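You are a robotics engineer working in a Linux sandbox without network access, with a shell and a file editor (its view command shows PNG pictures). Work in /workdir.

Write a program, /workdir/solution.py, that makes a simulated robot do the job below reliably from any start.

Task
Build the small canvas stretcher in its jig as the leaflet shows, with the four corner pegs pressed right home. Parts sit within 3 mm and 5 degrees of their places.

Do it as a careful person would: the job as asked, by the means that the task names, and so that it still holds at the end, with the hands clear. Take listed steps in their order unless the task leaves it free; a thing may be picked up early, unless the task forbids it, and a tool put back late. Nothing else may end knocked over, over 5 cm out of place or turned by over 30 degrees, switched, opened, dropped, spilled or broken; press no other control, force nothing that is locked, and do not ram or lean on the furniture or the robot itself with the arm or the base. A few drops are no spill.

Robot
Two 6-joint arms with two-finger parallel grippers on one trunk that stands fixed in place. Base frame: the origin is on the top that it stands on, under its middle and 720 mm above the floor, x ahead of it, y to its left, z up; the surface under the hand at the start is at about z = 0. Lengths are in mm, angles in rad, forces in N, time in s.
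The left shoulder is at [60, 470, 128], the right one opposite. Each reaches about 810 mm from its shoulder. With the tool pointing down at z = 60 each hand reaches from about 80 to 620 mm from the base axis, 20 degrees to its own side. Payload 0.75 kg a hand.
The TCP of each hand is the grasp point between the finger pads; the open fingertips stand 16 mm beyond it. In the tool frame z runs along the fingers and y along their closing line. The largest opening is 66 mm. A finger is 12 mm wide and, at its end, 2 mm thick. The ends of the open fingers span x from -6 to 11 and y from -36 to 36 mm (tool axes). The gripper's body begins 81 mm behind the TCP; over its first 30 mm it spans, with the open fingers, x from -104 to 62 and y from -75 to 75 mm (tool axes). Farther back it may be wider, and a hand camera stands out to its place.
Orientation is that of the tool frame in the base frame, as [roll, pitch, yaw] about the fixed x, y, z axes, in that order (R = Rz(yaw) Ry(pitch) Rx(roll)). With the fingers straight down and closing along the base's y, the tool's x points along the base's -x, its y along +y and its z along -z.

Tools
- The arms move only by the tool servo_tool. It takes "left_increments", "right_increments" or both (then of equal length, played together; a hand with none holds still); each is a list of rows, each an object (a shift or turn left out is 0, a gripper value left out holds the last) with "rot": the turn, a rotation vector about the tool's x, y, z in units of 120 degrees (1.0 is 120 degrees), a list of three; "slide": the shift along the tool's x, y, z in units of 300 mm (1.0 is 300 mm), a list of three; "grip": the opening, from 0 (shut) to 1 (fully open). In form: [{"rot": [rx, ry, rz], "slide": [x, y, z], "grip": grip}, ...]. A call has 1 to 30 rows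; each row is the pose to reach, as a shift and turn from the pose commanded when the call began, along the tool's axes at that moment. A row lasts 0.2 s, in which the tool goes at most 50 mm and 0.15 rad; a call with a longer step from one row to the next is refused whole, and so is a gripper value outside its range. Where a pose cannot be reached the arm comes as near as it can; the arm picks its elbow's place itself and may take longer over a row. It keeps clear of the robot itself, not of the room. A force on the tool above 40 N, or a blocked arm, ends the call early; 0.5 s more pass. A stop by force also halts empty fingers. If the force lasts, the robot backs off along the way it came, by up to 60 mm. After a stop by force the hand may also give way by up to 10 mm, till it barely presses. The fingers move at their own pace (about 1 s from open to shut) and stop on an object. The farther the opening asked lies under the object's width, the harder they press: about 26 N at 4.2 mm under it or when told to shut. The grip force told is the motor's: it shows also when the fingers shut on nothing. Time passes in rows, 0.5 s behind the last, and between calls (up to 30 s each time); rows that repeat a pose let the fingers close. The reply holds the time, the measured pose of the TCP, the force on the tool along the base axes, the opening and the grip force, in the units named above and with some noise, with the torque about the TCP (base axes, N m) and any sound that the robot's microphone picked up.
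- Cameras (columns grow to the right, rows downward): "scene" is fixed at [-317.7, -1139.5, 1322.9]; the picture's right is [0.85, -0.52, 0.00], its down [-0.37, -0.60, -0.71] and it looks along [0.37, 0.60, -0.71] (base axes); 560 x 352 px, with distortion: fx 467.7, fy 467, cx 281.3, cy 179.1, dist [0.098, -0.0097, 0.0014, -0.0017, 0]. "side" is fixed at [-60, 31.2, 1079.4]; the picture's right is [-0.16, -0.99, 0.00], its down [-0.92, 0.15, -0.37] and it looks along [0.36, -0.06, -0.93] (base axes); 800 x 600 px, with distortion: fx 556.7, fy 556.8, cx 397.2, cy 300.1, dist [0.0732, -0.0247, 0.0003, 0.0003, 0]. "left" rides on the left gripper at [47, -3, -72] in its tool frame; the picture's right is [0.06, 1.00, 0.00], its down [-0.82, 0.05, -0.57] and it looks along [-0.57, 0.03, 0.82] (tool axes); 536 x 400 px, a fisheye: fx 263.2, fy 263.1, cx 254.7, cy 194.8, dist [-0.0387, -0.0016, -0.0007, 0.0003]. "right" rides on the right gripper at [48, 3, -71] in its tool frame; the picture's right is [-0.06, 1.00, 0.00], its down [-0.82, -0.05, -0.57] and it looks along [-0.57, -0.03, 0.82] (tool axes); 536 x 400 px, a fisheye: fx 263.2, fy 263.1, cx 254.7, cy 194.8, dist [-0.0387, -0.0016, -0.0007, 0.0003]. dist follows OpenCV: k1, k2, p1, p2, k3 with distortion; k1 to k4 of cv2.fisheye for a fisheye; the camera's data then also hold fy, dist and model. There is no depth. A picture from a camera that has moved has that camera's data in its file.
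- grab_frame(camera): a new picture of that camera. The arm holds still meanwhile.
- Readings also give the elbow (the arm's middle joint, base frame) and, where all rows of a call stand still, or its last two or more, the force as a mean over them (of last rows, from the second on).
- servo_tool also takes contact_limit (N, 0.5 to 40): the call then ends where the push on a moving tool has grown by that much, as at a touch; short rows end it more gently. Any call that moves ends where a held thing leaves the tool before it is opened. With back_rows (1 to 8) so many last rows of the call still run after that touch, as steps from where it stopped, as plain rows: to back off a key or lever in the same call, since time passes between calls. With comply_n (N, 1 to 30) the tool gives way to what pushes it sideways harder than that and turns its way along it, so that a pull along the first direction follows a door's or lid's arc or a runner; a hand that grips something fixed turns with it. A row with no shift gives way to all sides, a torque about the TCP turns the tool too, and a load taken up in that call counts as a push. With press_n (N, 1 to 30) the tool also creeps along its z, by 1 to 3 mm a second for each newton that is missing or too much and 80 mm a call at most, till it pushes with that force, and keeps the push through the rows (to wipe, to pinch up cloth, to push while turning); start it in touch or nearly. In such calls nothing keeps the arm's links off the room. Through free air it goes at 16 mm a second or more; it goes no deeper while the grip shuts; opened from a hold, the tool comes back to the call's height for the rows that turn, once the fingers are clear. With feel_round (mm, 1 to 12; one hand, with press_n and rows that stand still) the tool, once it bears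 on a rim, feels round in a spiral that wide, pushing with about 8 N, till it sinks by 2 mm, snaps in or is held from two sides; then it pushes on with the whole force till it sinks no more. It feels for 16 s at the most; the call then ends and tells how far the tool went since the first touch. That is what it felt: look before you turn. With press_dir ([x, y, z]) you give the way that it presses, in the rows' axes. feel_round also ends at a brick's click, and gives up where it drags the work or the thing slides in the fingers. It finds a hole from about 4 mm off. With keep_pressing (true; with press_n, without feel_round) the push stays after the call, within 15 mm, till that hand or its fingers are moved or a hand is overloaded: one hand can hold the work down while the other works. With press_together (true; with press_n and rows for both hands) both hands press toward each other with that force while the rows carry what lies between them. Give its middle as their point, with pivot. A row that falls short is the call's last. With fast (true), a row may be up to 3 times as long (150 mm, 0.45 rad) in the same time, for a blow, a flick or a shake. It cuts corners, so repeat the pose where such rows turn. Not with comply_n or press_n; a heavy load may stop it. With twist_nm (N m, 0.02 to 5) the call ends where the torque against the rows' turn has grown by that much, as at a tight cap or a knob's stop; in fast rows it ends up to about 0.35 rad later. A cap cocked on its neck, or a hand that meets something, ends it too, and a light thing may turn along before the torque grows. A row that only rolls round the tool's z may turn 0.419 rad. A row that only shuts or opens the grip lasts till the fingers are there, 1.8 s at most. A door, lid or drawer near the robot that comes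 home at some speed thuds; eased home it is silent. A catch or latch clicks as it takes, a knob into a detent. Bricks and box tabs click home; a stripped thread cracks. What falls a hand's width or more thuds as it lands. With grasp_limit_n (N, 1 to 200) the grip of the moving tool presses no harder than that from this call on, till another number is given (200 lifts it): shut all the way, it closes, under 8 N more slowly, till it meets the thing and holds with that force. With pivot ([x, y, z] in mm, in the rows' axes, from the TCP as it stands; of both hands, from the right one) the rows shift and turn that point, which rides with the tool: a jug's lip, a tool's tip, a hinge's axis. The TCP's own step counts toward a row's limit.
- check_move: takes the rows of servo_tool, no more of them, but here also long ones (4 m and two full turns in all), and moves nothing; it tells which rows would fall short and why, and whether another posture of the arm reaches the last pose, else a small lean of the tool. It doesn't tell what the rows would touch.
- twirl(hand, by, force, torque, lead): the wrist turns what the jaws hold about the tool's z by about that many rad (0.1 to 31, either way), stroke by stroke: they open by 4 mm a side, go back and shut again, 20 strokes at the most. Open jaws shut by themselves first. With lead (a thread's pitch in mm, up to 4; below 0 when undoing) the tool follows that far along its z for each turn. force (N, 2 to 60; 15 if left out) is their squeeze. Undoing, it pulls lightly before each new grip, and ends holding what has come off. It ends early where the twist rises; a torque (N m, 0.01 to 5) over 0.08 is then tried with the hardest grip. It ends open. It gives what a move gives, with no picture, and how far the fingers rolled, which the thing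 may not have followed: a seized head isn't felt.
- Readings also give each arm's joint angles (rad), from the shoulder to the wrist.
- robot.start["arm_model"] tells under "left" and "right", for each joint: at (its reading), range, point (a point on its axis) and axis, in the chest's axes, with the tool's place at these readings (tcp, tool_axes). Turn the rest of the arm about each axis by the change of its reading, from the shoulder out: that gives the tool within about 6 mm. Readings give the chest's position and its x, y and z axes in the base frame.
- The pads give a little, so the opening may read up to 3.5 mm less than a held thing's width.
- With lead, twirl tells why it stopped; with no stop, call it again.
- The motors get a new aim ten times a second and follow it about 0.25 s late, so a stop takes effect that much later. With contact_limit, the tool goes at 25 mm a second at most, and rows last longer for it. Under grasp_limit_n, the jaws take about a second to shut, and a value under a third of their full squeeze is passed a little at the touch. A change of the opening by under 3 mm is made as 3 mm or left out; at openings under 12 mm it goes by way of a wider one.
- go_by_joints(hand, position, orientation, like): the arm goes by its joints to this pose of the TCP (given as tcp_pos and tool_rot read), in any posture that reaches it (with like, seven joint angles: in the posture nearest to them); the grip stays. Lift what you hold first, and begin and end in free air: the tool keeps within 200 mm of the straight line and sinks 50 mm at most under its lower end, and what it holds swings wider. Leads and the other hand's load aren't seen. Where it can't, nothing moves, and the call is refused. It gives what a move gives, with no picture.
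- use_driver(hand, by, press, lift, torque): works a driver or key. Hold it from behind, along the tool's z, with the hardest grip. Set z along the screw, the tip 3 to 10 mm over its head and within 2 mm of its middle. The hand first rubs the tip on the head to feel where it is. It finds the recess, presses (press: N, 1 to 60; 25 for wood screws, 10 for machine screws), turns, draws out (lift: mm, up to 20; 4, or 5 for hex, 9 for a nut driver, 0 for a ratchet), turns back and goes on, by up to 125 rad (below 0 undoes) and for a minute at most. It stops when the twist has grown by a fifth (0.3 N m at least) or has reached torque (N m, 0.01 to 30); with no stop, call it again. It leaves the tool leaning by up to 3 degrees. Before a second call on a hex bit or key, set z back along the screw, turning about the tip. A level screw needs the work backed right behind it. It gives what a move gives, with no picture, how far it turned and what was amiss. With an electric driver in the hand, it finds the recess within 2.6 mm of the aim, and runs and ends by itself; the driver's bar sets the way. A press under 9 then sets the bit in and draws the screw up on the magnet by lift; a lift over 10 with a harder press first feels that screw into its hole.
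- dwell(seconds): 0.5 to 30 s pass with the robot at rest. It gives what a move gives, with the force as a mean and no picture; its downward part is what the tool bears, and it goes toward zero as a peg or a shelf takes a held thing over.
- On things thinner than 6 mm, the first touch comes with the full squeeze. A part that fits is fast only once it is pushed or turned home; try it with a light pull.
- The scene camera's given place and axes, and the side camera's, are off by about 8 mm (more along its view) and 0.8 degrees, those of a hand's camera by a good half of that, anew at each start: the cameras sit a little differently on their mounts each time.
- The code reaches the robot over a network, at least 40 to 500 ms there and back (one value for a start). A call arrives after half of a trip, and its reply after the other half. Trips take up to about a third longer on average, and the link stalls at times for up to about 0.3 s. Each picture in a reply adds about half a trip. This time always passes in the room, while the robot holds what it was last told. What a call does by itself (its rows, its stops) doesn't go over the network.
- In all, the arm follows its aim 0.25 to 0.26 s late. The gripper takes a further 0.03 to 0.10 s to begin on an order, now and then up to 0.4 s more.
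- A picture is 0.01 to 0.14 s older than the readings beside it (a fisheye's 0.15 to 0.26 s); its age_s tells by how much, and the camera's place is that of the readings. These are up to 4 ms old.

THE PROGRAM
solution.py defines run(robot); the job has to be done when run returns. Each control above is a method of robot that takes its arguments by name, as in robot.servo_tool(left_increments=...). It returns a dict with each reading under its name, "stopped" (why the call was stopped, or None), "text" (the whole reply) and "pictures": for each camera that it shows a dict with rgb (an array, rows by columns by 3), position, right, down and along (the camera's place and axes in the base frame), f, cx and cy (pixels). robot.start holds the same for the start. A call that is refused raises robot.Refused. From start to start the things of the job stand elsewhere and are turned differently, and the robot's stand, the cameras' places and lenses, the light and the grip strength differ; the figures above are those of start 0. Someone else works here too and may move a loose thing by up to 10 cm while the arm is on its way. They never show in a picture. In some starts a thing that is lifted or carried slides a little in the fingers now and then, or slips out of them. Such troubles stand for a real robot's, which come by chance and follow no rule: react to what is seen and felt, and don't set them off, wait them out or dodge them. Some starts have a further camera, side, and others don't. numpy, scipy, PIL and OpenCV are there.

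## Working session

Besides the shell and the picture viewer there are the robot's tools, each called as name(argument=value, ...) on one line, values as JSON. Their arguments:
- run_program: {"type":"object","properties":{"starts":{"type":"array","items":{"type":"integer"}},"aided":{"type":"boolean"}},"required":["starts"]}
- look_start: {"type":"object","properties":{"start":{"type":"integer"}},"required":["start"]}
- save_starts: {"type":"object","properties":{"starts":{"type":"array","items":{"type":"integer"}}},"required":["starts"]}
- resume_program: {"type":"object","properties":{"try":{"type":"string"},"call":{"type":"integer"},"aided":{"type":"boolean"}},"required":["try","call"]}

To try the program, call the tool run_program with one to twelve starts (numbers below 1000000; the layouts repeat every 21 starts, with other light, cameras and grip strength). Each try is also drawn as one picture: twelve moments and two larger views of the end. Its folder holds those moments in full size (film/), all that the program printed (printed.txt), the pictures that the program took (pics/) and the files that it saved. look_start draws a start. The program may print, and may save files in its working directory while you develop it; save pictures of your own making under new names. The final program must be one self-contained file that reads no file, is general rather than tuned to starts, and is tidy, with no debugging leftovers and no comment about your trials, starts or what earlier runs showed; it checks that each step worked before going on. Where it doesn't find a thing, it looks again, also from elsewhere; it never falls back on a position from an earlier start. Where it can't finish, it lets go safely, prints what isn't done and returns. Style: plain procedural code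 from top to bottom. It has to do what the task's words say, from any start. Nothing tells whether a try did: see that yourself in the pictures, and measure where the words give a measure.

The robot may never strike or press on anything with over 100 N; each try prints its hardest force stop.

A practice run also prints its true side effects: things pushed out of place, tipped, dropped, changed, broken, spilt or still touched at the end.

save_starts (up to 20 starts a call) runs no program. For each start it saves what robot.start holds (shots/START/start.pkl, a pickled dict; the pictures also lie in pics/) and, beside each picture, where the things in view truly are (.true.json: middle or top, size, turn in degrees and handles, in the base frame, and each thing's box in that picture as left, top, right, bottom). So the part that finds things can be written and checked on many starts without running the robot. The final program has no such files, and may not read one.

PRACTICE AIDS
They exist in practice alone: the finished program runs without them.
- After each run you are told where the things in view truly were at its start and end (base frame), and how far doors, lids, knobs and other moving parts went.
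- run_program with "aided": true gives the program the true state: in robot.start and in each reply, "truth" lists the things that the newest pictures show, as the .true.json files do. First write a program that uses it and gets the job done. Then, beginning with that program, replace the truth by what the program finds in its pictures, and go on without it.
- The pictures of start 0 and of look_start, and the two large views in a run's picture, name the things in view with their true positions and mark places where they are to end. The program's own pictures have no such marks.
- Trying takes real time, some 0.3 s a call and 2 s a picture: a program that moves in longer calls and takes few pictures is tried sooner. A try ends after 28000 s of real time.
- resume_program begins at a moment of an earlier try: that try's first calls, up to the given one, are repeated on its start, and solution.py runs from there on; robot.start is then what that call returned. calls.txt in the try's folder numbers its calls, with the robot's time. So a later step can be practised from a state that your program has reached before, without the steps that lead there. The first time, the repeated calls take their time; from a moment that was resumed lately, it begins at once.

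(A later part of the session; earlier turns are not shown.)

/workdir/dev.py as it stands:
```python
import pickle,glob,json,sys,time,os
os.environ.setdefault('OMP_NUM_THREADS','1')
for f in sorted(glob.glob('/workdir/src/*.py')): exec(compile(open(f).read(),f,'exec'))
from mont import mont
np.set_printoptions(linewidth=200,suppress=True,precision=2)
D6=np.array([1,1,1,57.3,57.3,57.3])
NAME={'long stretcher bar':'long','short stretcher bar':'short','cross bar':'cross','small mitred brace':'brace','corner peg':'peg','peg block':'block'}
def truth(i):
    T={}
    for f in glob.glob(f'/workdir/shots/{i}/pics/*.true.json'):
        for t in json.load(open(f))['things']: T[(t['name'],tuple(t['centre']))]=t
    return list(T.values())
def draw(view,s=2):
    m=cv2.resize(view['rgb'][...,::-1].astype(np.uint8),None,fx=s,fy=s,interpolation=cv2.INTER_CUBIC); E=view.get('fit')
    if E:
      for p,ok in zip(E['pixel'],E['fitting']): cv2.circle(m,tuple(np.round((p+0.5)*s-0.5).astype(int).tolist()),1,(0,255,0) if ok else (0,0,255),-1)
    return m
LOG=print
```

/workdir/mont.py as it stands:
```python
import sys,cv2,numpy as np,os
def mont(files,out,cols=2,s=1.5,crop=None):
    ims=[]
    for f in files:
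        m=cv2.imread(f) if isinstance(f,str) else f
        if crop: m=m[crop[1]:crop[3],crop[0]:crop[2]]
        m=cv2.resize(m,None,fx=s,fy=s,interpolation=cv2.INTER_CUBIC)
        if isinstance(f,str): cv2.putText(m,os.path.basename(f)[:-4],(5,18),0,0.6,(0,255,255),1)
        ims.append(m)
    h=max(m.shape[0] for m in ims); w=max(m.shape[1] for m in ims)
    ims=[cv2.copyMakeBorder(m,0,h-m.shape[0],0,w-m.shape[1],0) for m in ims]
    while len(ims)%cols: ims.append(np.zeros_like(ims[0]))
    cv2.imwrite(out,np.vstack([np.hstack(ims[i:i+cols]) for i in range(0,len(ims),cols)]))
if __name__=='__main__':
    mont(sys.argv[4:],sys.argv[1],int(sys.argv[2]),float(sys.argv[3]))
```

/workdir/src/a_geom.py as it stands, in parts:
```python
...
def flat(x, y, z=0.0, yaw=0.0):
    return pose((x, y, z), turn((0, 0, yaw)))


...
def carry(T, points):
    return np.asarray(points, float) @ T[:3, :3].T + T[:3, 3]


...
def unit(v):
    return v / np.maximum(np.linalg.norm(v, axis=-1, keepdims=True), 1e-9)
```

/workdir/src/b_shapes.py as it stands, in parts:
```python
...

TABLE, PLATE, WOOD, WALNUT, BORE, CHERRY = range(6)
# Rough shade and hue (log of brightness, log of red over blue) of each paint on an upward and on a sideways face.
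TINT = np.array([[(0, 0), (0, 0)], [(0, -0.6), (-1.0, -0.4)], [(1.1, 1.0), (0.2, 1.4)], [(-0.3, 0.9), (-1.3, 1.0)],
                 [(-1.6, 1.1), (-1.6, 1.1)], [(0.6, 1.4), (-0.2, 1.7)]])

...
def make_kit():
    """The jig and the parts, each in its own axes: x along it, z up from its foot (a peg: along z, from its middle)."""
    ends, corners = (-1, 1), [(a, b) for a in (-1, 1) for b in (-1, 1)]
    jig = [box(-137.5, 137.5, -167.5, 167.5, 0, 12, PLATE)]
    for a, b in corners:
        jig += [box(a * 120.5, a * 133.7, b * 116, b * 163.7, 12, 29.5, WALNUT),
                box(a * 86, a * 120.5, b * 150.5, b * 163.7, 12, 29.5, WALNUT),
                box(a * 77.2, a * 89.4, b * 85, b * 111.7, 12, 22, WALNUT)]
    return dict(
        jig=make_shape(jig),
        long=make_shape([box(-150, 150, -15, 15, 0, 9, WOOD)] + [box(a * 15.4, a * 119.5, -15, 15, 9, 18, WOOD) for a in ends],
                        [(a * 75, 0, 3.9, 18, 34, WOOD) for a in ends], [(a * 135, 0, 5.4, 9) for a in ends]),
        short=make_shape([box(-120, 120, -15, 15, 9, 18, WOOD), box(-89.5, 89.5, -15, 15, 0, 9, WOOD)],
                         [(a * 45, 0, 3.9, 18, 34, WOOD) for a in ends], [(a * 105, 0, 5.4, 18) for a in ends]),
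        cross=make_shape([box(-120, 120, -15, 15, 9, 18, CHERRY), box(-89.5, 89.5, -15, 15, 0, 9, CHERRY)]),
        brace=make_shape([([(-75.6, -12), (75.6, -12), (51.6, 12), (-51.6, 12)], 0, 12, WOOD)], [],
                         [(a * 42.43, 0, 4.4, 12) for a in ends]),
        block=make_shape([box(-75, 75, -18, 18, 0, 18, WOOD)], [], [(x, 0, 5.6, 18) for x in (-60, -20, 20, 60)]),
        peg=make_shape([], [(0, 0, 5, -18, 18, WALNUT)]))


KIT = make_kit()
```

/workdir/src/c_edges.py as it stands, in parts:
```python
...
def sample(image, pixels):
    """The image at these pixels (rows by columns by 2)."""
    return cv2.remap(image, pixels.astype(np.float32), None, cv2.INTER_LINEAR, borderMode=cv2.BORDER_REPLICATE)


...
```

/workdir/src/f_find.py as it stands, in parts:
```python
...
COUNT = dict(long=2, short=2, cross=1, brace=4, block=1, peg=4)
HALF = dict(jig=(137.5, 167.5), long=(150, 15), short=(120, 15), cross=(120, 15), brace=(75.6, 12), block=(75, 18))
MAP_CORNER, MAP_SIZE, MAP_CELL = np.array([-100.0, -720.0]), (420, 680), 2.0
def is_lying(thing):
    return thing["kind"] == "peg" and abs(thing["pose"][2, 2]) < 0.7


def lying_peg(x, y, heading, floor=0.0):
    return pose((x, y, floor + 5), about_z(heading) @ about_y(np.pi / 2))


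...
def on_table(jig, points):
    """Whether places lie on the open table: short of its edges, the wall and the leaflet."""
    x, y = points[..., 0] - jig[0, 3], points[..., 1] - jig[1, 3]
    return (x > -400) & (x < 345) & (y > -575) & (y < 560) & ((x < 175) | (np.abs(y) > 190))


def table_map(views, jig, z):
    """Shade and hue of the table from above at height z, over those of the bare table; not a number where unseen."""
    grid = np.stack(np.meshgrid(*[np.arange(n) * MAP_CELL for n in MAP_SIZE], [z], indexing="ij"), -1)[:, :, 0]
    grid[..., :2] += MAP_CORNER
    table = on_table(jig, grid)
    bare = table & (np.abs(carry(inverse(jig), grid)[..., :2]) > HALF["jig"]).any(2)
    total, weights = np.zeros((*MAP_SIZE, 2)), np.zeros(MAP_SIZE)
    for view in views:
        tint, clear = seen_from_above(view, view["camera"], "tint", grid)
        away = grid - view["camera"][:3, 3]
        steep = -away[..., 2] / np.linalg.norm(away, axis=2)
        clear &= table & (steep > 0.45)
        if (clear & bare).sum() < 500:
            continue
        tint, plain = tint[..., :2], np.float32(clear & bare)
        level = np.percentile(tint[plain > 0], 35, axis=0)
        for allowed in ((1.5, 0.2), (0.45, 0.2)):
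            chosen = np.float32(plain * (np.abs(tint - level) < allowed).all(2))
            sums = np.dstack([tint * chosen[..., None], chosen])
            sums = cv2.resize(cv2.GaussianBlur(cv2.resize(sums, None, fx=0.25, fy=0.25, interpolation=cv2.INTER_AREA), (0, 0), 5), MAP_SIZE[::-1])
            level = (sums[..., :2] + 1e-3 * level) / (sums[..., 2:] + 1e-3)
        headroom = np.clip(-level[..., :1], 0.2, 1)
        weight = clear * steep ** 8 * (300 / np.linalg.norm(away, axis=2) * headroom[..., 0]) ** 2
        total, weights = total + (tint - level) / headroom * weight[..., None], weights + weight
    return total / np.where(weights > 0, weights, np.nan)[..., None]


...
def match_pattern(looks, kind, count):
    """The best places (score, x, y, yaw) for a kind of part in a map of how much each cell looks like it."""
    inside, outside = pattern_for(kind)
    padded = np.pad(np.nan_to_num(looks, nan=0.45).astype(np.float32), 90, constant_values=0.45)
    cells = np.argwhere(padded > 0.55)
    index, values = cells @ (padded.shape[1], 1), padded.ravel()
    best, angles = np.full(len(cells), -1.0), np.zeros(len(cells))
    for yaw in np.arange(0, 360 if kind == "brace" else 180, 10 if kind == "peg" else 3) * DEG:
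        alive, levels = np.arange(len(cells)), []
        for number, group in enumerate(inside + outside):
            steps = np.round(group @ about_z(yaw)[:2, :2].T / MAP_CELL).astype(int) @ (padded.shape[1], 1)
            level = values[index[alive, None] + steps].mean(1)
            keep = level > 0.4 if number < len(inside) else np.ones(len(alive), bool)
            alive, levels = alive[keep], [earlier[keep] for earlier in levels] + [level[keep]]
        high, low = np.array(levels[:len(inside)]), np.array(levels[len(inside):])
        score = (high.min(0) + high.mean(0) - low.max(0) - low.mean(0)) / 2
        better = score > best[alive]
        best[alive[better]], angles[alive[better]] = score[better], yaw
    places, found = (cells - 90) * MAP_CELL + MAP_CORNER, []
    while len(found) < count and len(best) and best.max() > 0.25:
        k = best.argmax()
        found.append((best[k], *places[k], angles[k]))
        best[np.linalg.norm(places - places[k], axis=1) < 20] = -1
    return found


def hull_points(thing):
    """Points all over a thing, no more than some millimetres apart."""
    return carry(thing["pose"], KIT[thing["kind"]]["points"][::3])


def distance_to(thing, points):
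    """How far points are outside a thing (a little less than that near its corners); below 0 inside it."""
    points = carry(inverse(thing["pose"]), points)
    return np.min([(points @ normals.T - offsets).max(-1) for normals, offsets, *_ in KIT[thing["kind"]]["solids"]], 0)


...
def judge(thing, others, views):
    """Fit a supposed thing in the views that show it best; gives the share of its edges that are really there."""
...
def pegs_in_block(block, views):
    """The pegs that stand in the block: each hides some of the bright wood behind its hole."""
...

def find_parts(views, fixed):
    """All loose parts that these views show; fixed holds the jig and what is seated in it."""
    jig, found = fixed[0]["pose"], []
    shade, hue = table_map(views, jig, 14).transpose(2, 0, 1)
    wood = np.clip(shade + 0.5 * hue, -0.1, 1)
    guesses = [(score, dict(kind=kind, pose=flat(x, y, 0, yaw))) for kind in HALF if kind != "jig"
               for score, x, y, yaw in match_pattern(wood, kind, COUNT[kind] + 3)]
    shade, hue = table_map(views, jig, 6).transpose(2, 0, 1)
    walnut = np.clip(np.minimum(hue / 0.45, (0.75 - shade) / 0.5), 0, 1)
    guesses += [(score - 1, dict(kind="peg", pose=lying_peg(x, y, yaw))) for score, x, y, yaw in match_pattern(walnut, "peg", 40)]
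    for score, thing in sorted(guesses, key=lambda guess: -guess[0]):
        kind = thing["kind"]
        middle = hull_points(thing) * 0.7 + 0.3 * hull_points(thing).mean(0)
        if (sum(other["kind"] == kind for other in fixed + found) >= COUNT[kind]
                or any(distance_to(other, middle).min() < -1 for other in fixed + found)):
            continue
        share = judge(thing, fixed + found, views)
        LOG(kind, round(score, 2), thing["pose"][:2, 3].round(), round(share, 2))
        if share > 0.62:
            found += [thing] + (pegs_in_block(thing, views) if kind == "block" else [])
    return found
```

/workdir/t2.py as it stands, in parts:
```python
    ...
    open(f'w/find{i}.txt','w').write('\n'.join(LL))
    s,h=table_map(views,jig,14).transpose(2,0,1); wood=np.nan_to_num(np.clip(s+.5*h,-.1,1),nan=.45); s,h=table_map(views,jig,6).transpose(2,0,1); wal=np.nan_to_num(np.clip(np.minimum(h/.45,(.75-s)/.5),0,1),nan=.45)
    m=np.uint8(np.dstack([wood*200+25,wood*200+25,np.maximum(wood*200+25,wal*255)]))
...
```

View /workdir/w/a.png

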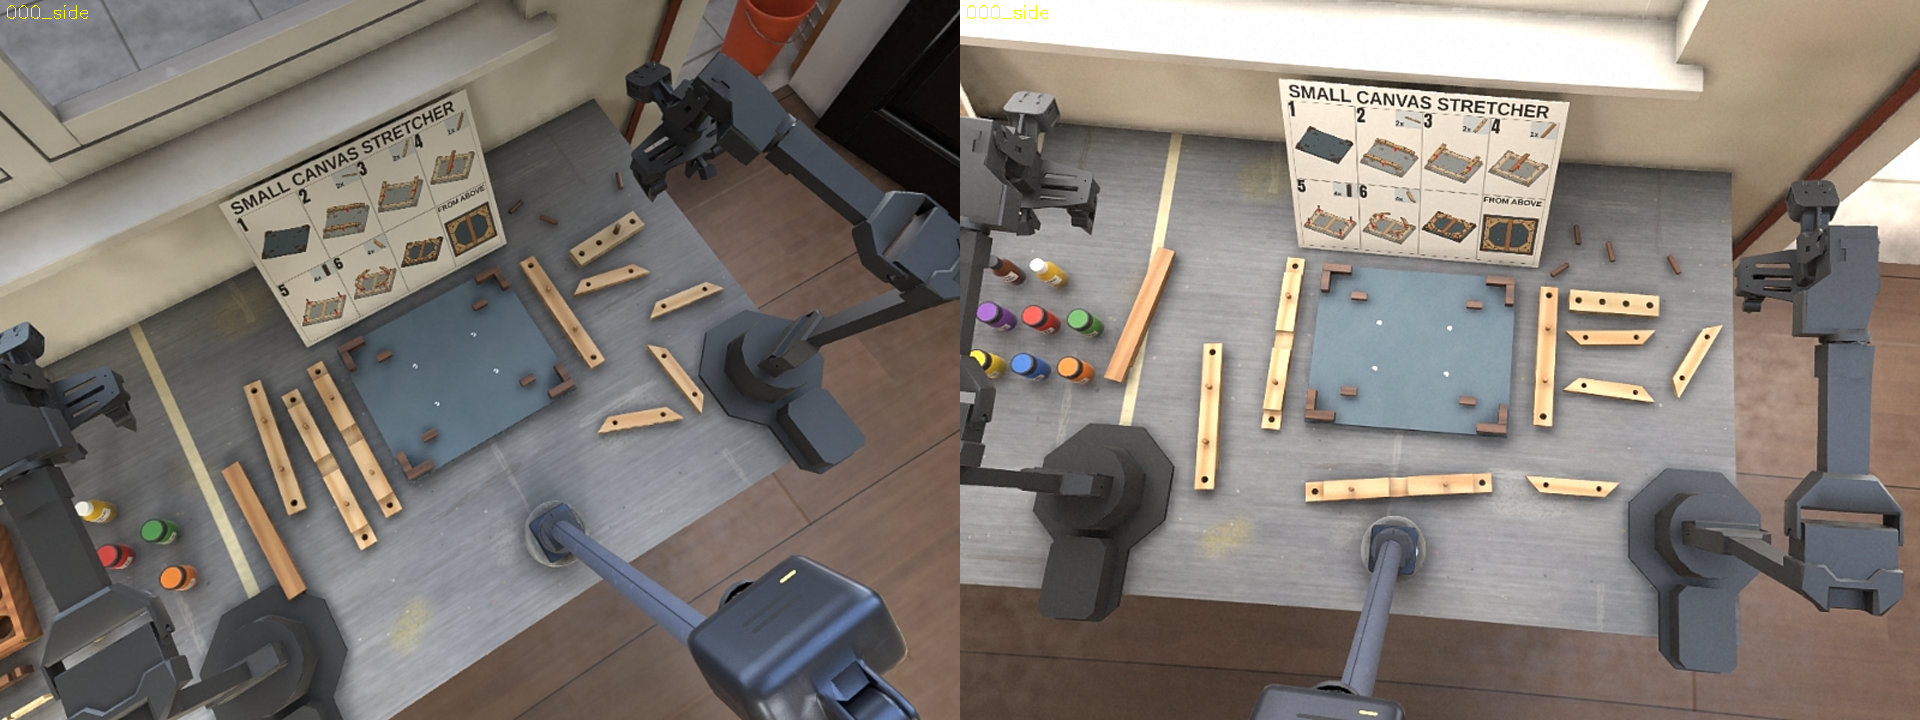

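```bash
cd /workdir; python3 - <<'E'
from dev import *
def ray(i,u,v):
    c=pickle.load(open(f'shots/{i}/start.pkl','rb'))['pictures']['side']
    K=np.array([[c['f'],0,c['cx']],[0,c['fy'],c['cy']],[0,0,1]]); p=cv2.undistortPoints(np.array([[[u/1.2,v/1.2]]],float),K,np.array(c['dist'],float))[0,0]
    return np.array(c['position']),unit(np.array([c['right'],c['down'],c['along']]).T@np.r_[p,1])
def tri(a,b):
    A=0;B=0
    for o,d in (ray(5,*a),ray(13,b[0]-960,b[1])): M=np.eye(3)-np.outer(d,d); A=A+M; B=B+M@o
    return np.linalg.solve(A,B)
def gnd(i,u,v,z=0):
    o,d=ray(i,u-(960 if i==13 else 0),v); return o+d*(z-o[2])/d[2]
print('sill top',tri((559,17),(1703,66)),'bottom',tri((556,39),(1702,91)),'leaf tr',tri((466,90),(1569,103)),'table',gnd(5,595,99),gnd(13,1731,172),gnd(13,1738,637))
print('pole low',tri((570,532),(1392,556)),'polebase',gnd(13,1393,517,40),gnd(13,1361,548,40),gnd(13,1426,548,40))
print('plate',[gnd(13,*p,10) for p in((1629,526),(1658,477),(1717,469),(1770,505))],[gnd(13,*p,10) for p in((1175,468),(1140,424),(1080,425),(1165,523))])
for z in (100,200,300,400,500):print(z,gnd(13,1380,650,z),gnd(5,660,612,z))
print('pots',[gnd(13,*p,56) for p in((1079,319),(1070,370),(1043,270),(1035,316))])
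E
python3 - <<'E'
s=open('/workdir/src/b_shapes.py').read()
s=s.replace("BORE, CHERRY = range(6)","BORE, CHERRY, PEG = range(7)").replace("[(0.6, 1.4), (-0.2, 1.7)]])","[(0.6, 1.4), (-0.2, 1.7)], [(-0.4, 1.0), (-0.5, 1.0)]])").replace("(0, 0, 5, -18, 18, WALNUT)","(0, 0, 5, -18, 18, PEG)")
open('/workdir/src/b_shapes.py','w').write(s)
s=open('/workdir/src/f_find.py').read()
s=s.replace('''def table_map(views, jig, z):
    """Shade and hue of the table from above at height z, over those of the bare table; not a number where unseen."""
''','''def height_map(things):
    """The height of these things' tops over the map, their outlines a little enlarged."""
    heights = np.full(MAP_SIZE, -1, np.float32)
    tops = [carry(thing["pose"], np.c_[corners, np.full(len(corners), z1)]) for thing in things if not is_lying(thing)
            for corners, _, z1, paint in KIT[thing["kind"]]["prisms"] if paint != PLATE]
    for top in sorted(tops, key=lambda top: top[0, 2]):
        cv2.fillPoly(heights, [np.int32(np.round((top[:, :2] - MAP_CORNER) / MAP_CELL)[:, ::-1])], top[0, 2] + 1)
    return cv2.dilate(heights, np.ones((3, 3)))


def table_map(views, jig, z, known):
    """Shade and hue from above at height z, over those of the bare table; not a number where unseen or hidden."""
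''')
s=s.replace('''    total, weights = np.zeros((*MAP_SIZE, 2)), np.zeros(MAP_SIZE)
''','''    total, weights, heights = np.zeros((*MAP_SIZE, 2)), np.zeros(MAP_SIZE), height_map(known)
''')
s=s.replace('''        clear &= table & (steep > 0.45)
''','''        clear &= table & (steep > 0.45)
        for level in range(0, 48, 6):
            passing = grid[..., :2] + away[..., :2] * ((level - z) / away[..., 2:])
            clear &= sample(heights, (passing - MAP_CORNER)[..., ::-1] / MAP_CELL) < level - 0.5
''')
s=s.replace("(x > -400) & (x < 345) & (y > -575)","(x > -400) & (x < 350) & (y > -535)")
s=s.replace('''    padded = np.pad(np.nan_to_num(looks, nan=0.45).astype(np.float32), 90, constant_values=0.45)''','''    padded = np.nan_to_num(np.pad(looks.astype(np.float32), 90, constant_values=np.nan), nan=0.25 if kind == "peg" else 0.45)''')
a=s.index('def find_parts')
s=s[:a]+'''def accept(guesses, views, known):
    """Of guesses (score, thing), the best ones whose edges are there, that overlap nothing, and that the kit has."""
    found = []
    for score, thing in sorted(guesses, key=lambda guess: -guess[0]):
        kind = thing["kind"]
        middle = hull_points(thing) * 0.7 + 0.3 * hull_points(thing).mean(0)
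        if (sum(other["kind"] == kind for other in known + found) < COUNT[kind]
                and all(distance_to(other, middle).min() > -1 for other in known + found)):
            share = judge(thing, known + found, views)
            LOG(kind, round(score, 2), thing["pose"][:2, 3].round(), round(share, 2))
            if (share + score > 1.35 and share > 0.3) if kind == "peg" else share > 0.62:
                found.append(thing)
    return found


def find_parts(views, fixed):
    """All loose parts that these views show; fixed holds the jig and what is seated in it."""
    jig = fixed[0]["pose"]
    shade, hue = table_map(views, jig, 14, fixed).transpose(2, 0, 1)
    wood = np.clip(shade + 0.5 * hue, -0.1, 1)
    found = accept([(score, dict(kind=kind, pose=flat(x, y, 0, yaw))) for kind in HALF if kind != "jig"
                    for score, x, y, yaw in match_pattern(wood, kind, COUNT[kind] + 3)], views, fixed)
    found += [peg for block in found if block["kind"] == "block" for peg in pegs_in_block(block, views)]
    shade, hue = table_map(views, jig, 6, fixed + found).transpose(2, 0, 1)
    walnut = np.clip(np.minimum(hue / 0.45, (0.75 - shade) / 0.5), 0, 1)
    return found + accept([(score, dict(kind="peg", pose=lying_peg(x, y, yaw)))
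                           for score, x, y, yaw in match_pattern(walnut, "peg", 10)], views, fixed + found)
'''
open('/workdir/src/f_find.py','w').write(s)
s=open('t2.py').read()
s=s.replace("table_map(views,jig,14)","table_map(views,jig,14,[dict(kind='jig',pose=jig)])").replace("table_map(views,jig,6)","table_map(views,jig,6,[dict(kind='jig',pose=jig)]+F)")
open('t2.py','w').write(s)
E
python3 t2.py 0 1 3 4 6 7 > w/o1 & python3 t2.py 9 11 13 14 16 19 > w/o2; wait; cat w/o1 w/o2;  grep peg w/find*.txt | awk '$NF<0.8 || $2<0.8' | cut -c7-; cat w/find19.txt; python3 mont.py w/a.png 3 1 w/map{4,16,19}.png runs/008_start19/pics/{009,012,017}_left.png
```

```text
sill top [ 648.79 -369.5   345.32] bottom [ 677.6  -397.98  260.14] leaf tr [ 621.77 -200.32  306.45] table [ 714.68 -551.28    0.  ] [ 696.79 -541.4     0.  ] [ -86.87 -533.01    0.  ]
pole low [ -2.9   -5.12 174.9 ] polebase [47.8   5.87 40.  ] [-1.78 50.75 40.  ] [  5.37 -48.88  40.  ]
plate [array([  63.38, -366.3 ,   10.  ]), array([ 143.78, -412.04,   10.  ]), array([ 164.08, -505.37,   10.  ]), array([ 114.11, -585.9 ,   10.  ])] [array([101.3 , 364.25,  10.  ]), array([168.09, 431.95,  10.  ]), array([159.93, 526.86,  10.  ]), array([ 15.1 , 365.44,  10.  ])]
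100 [-135.38    4.15  100.  ] [-155.25  -68.47  100.  ]
200 [-121.38   -2.06  200.  ] [-139.62  -47.4   200.  ]
300 [-107.39   -8.28  300.  ] [-123.99  -26.32  300.  ]
400 [-93.4 -14.5 400. ] [-108.36   -5.24  400.  ]
500 [-79.41 -20.71 500.  ] [-92.73  15.83 500.  ]
pots [array([325.21, 538.33,  56.  ]), array([240.48, 536.31,  56.  ]), array([403.7 , 610.95,  56.  ]), array([324.92, 608.05,  56.  ])]
0 t4.0 maxerr 3.8 MISS [] EXTRA []
1 t3.5 maxerr 8.7 MISS [] EXTRA []
3 t3.3 maxerr 7.9 MISS [] EXTRA []
4 t3.2 maxerr 12.0 MISS [] EXTRA []
6 t3.6 maxerr 8.5 MISS [] EXTRA []
7 t3.3 maxerr 7.0 MISS [] EXTRA []
9 t4.1 maxerr 3.6 MISS [] EXTRA []
11 t3.5 maxerr 8.4 MISS [] EXTRA []
13 t3.4 maxerr 7.2 MISS [] EXTRA []
14 t3.3 maxerr 5.4 MISS [] EXTRA []
16 t3.4 maxerr 5.3 MISS [('corner peg', [531.0, -242.0, 5.0])] EXTRA []
19 t3.4 maxerr 7.0 MISS [('long stretcher bar', [305.0, 176.0, 17.0])] EXTRA []
0.txt:peg 1.0 [ 550. -361.] 0.77
0.txt:peg 0.98 [ 542. -427.] 0.59
1.txt:peg 0.99 [ 522. -393.] 0.71
11.txt:peg 1.0 [ 446. -452.] 0.71
16.txt:peg 0.73 [315. 540.] 0.16
16.txt:peg 0.65 [223. 547.] 0.48
16.txt:peg 0.64 [158. 462.] 0.5
16.txt:peg 0.59 [251. 546.] 0.35
16.txt:peg 0.52 [496. 452.] 0
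16.txt:peg 0.51 [660. 475.] 0.22
16.txt:peg 0.49 [632. 475.] 0.12
3.txt:peg 0.99 [ 530. -350.] 0.64
4.txt:peg 0.88 [ 404. -177.] 0.79
6.txt:peg 0.96 [ 584. -279.] 0.6
7.txt:peg 0.99 [ 475. -280.] 0.7
7.txt:peg 0.96 [ 537. -420.] 0.71
7.txt:peg 0.93 [ 408. -341.] 0.58
9.txt:peg 1.0 [ 399. -378.] 0.75
block 1.1 [ 434. -431.] 1.0
brace 1.09 [ 208. -433.] 1.0
brace 1.08 [ 265. -468.] 1.0
short 1.07 [ 317. -298.] 0.98
brace 1.06 [  73. -293.] 1.0
brace 1.05 [ 341. -411.] 0.99
cross 1.02 [237. 342.] 0.88
long 1.0 [319. 116.] 1.0
short 1.0 [337. 240.] 0.99
standing [0.01 0.01 0.01 0.03] [5.   6.35 3.87 3.87]
peg 1.0 [ 578. -386.] 0.92
peg 1.0 [ 384. -536.] 0.93
peg 0.99 [ 500. -343.] 1.0
peg 0.97 [ 525. -442.] 1.0[ WARN:0@0.022] global loadsave.cpp:275 findDecoder imread_('runs/008_start19/pics/009_left.png'): can't open/read file: check file path/integrity
Traceback (most recent call last):
  File "/workdir/mont.py", line 15, in <module>
    mont(sys.argv[4:],sys.argv[1],int(sys.argv[2]),float(sys.argv[3]))
    ~~~~^^^^^^^^^^^^^^^^^^^^^^^^^^^^^^^^^^^^^^^^^^^^^^^^^^^^^^^^^^^^^^
  File "/workdir/mont.py", line 7, in mont
    m=cv2.resize(m,None,fx=s,fy=s,interpolation=cv2.INTER_CUBIC)
cv2.error: OpenCV(4.12.0) /io/opencv/modules/imgproc/src/resize.cpp:4208: error: (-215:Assertion failed) !ssize.empty() in function 'resize'
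```

View /workdir/w/a.png

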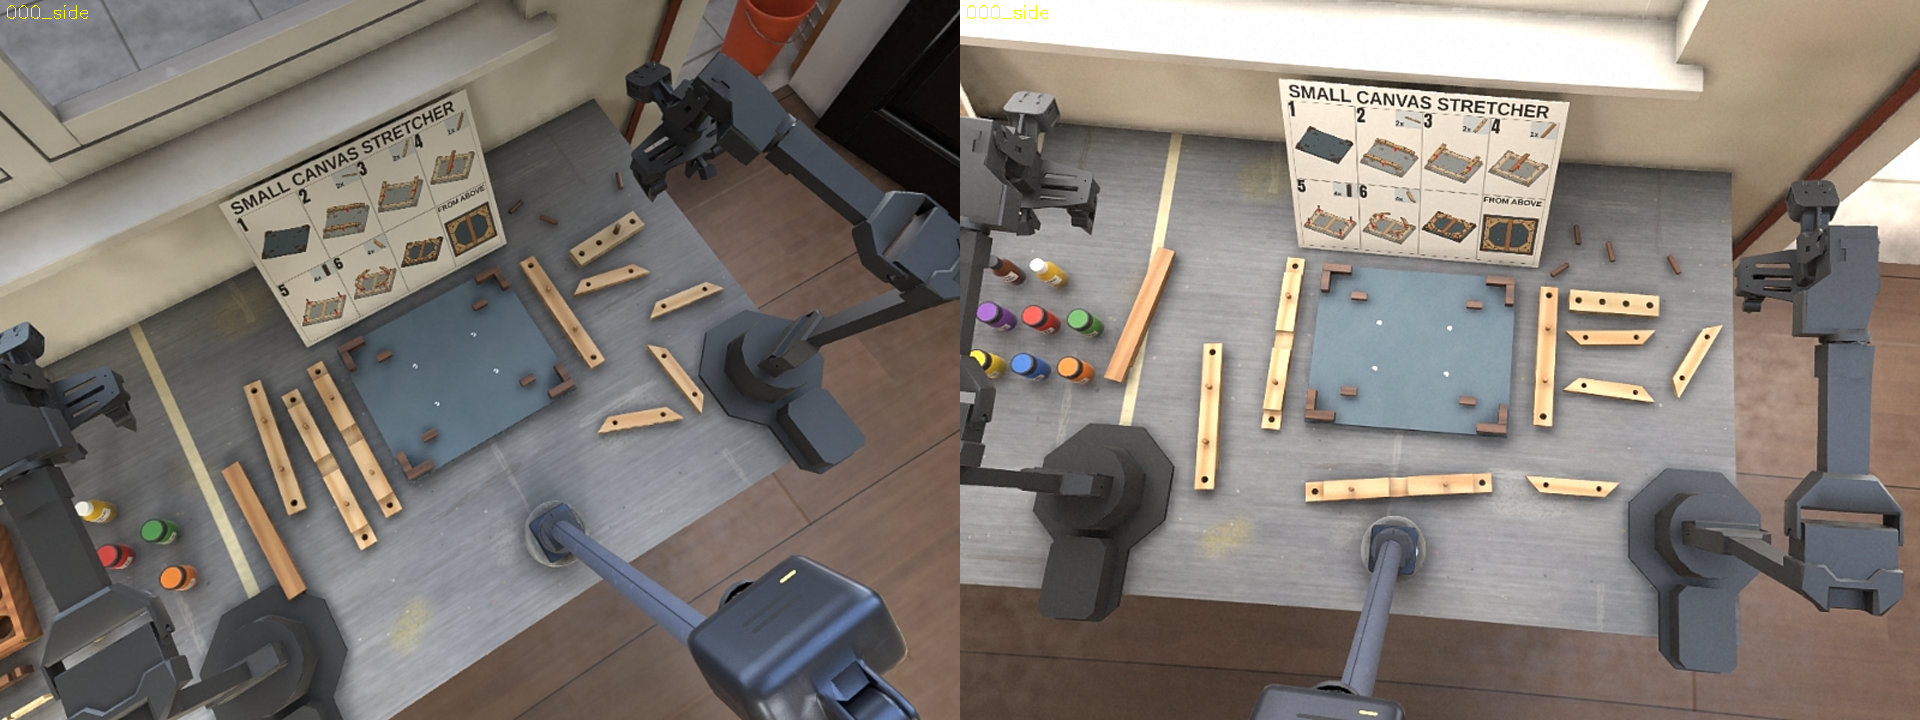

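```bash
cd /workdir; python3 - <<'E'
from dev import *
ims=[]
for i,h,t in ((19,'left','s1'),(19,'left','s2'),(19,'left','s4'),(16,'right','s1'),(16,'right','s2')):
    arms,jig,V=pickle.load(open(f'w/cal{i}.pkl','rb')); v=V[h,t]; m=np.uint8(v['rgb'][...,::-1]).copy(); m[(v['room']>0)&(v['room']<1.5)]=(0,0,255); ims.append(m)
ims.append(cv2.imread('w/map19.png')[:400,120:656])
cv2.imwrite('w/a.png',np.vstack([np.hstack(ims[:3]),np.hstack(ims[3:])]))
E
```

```text
(no output)
```

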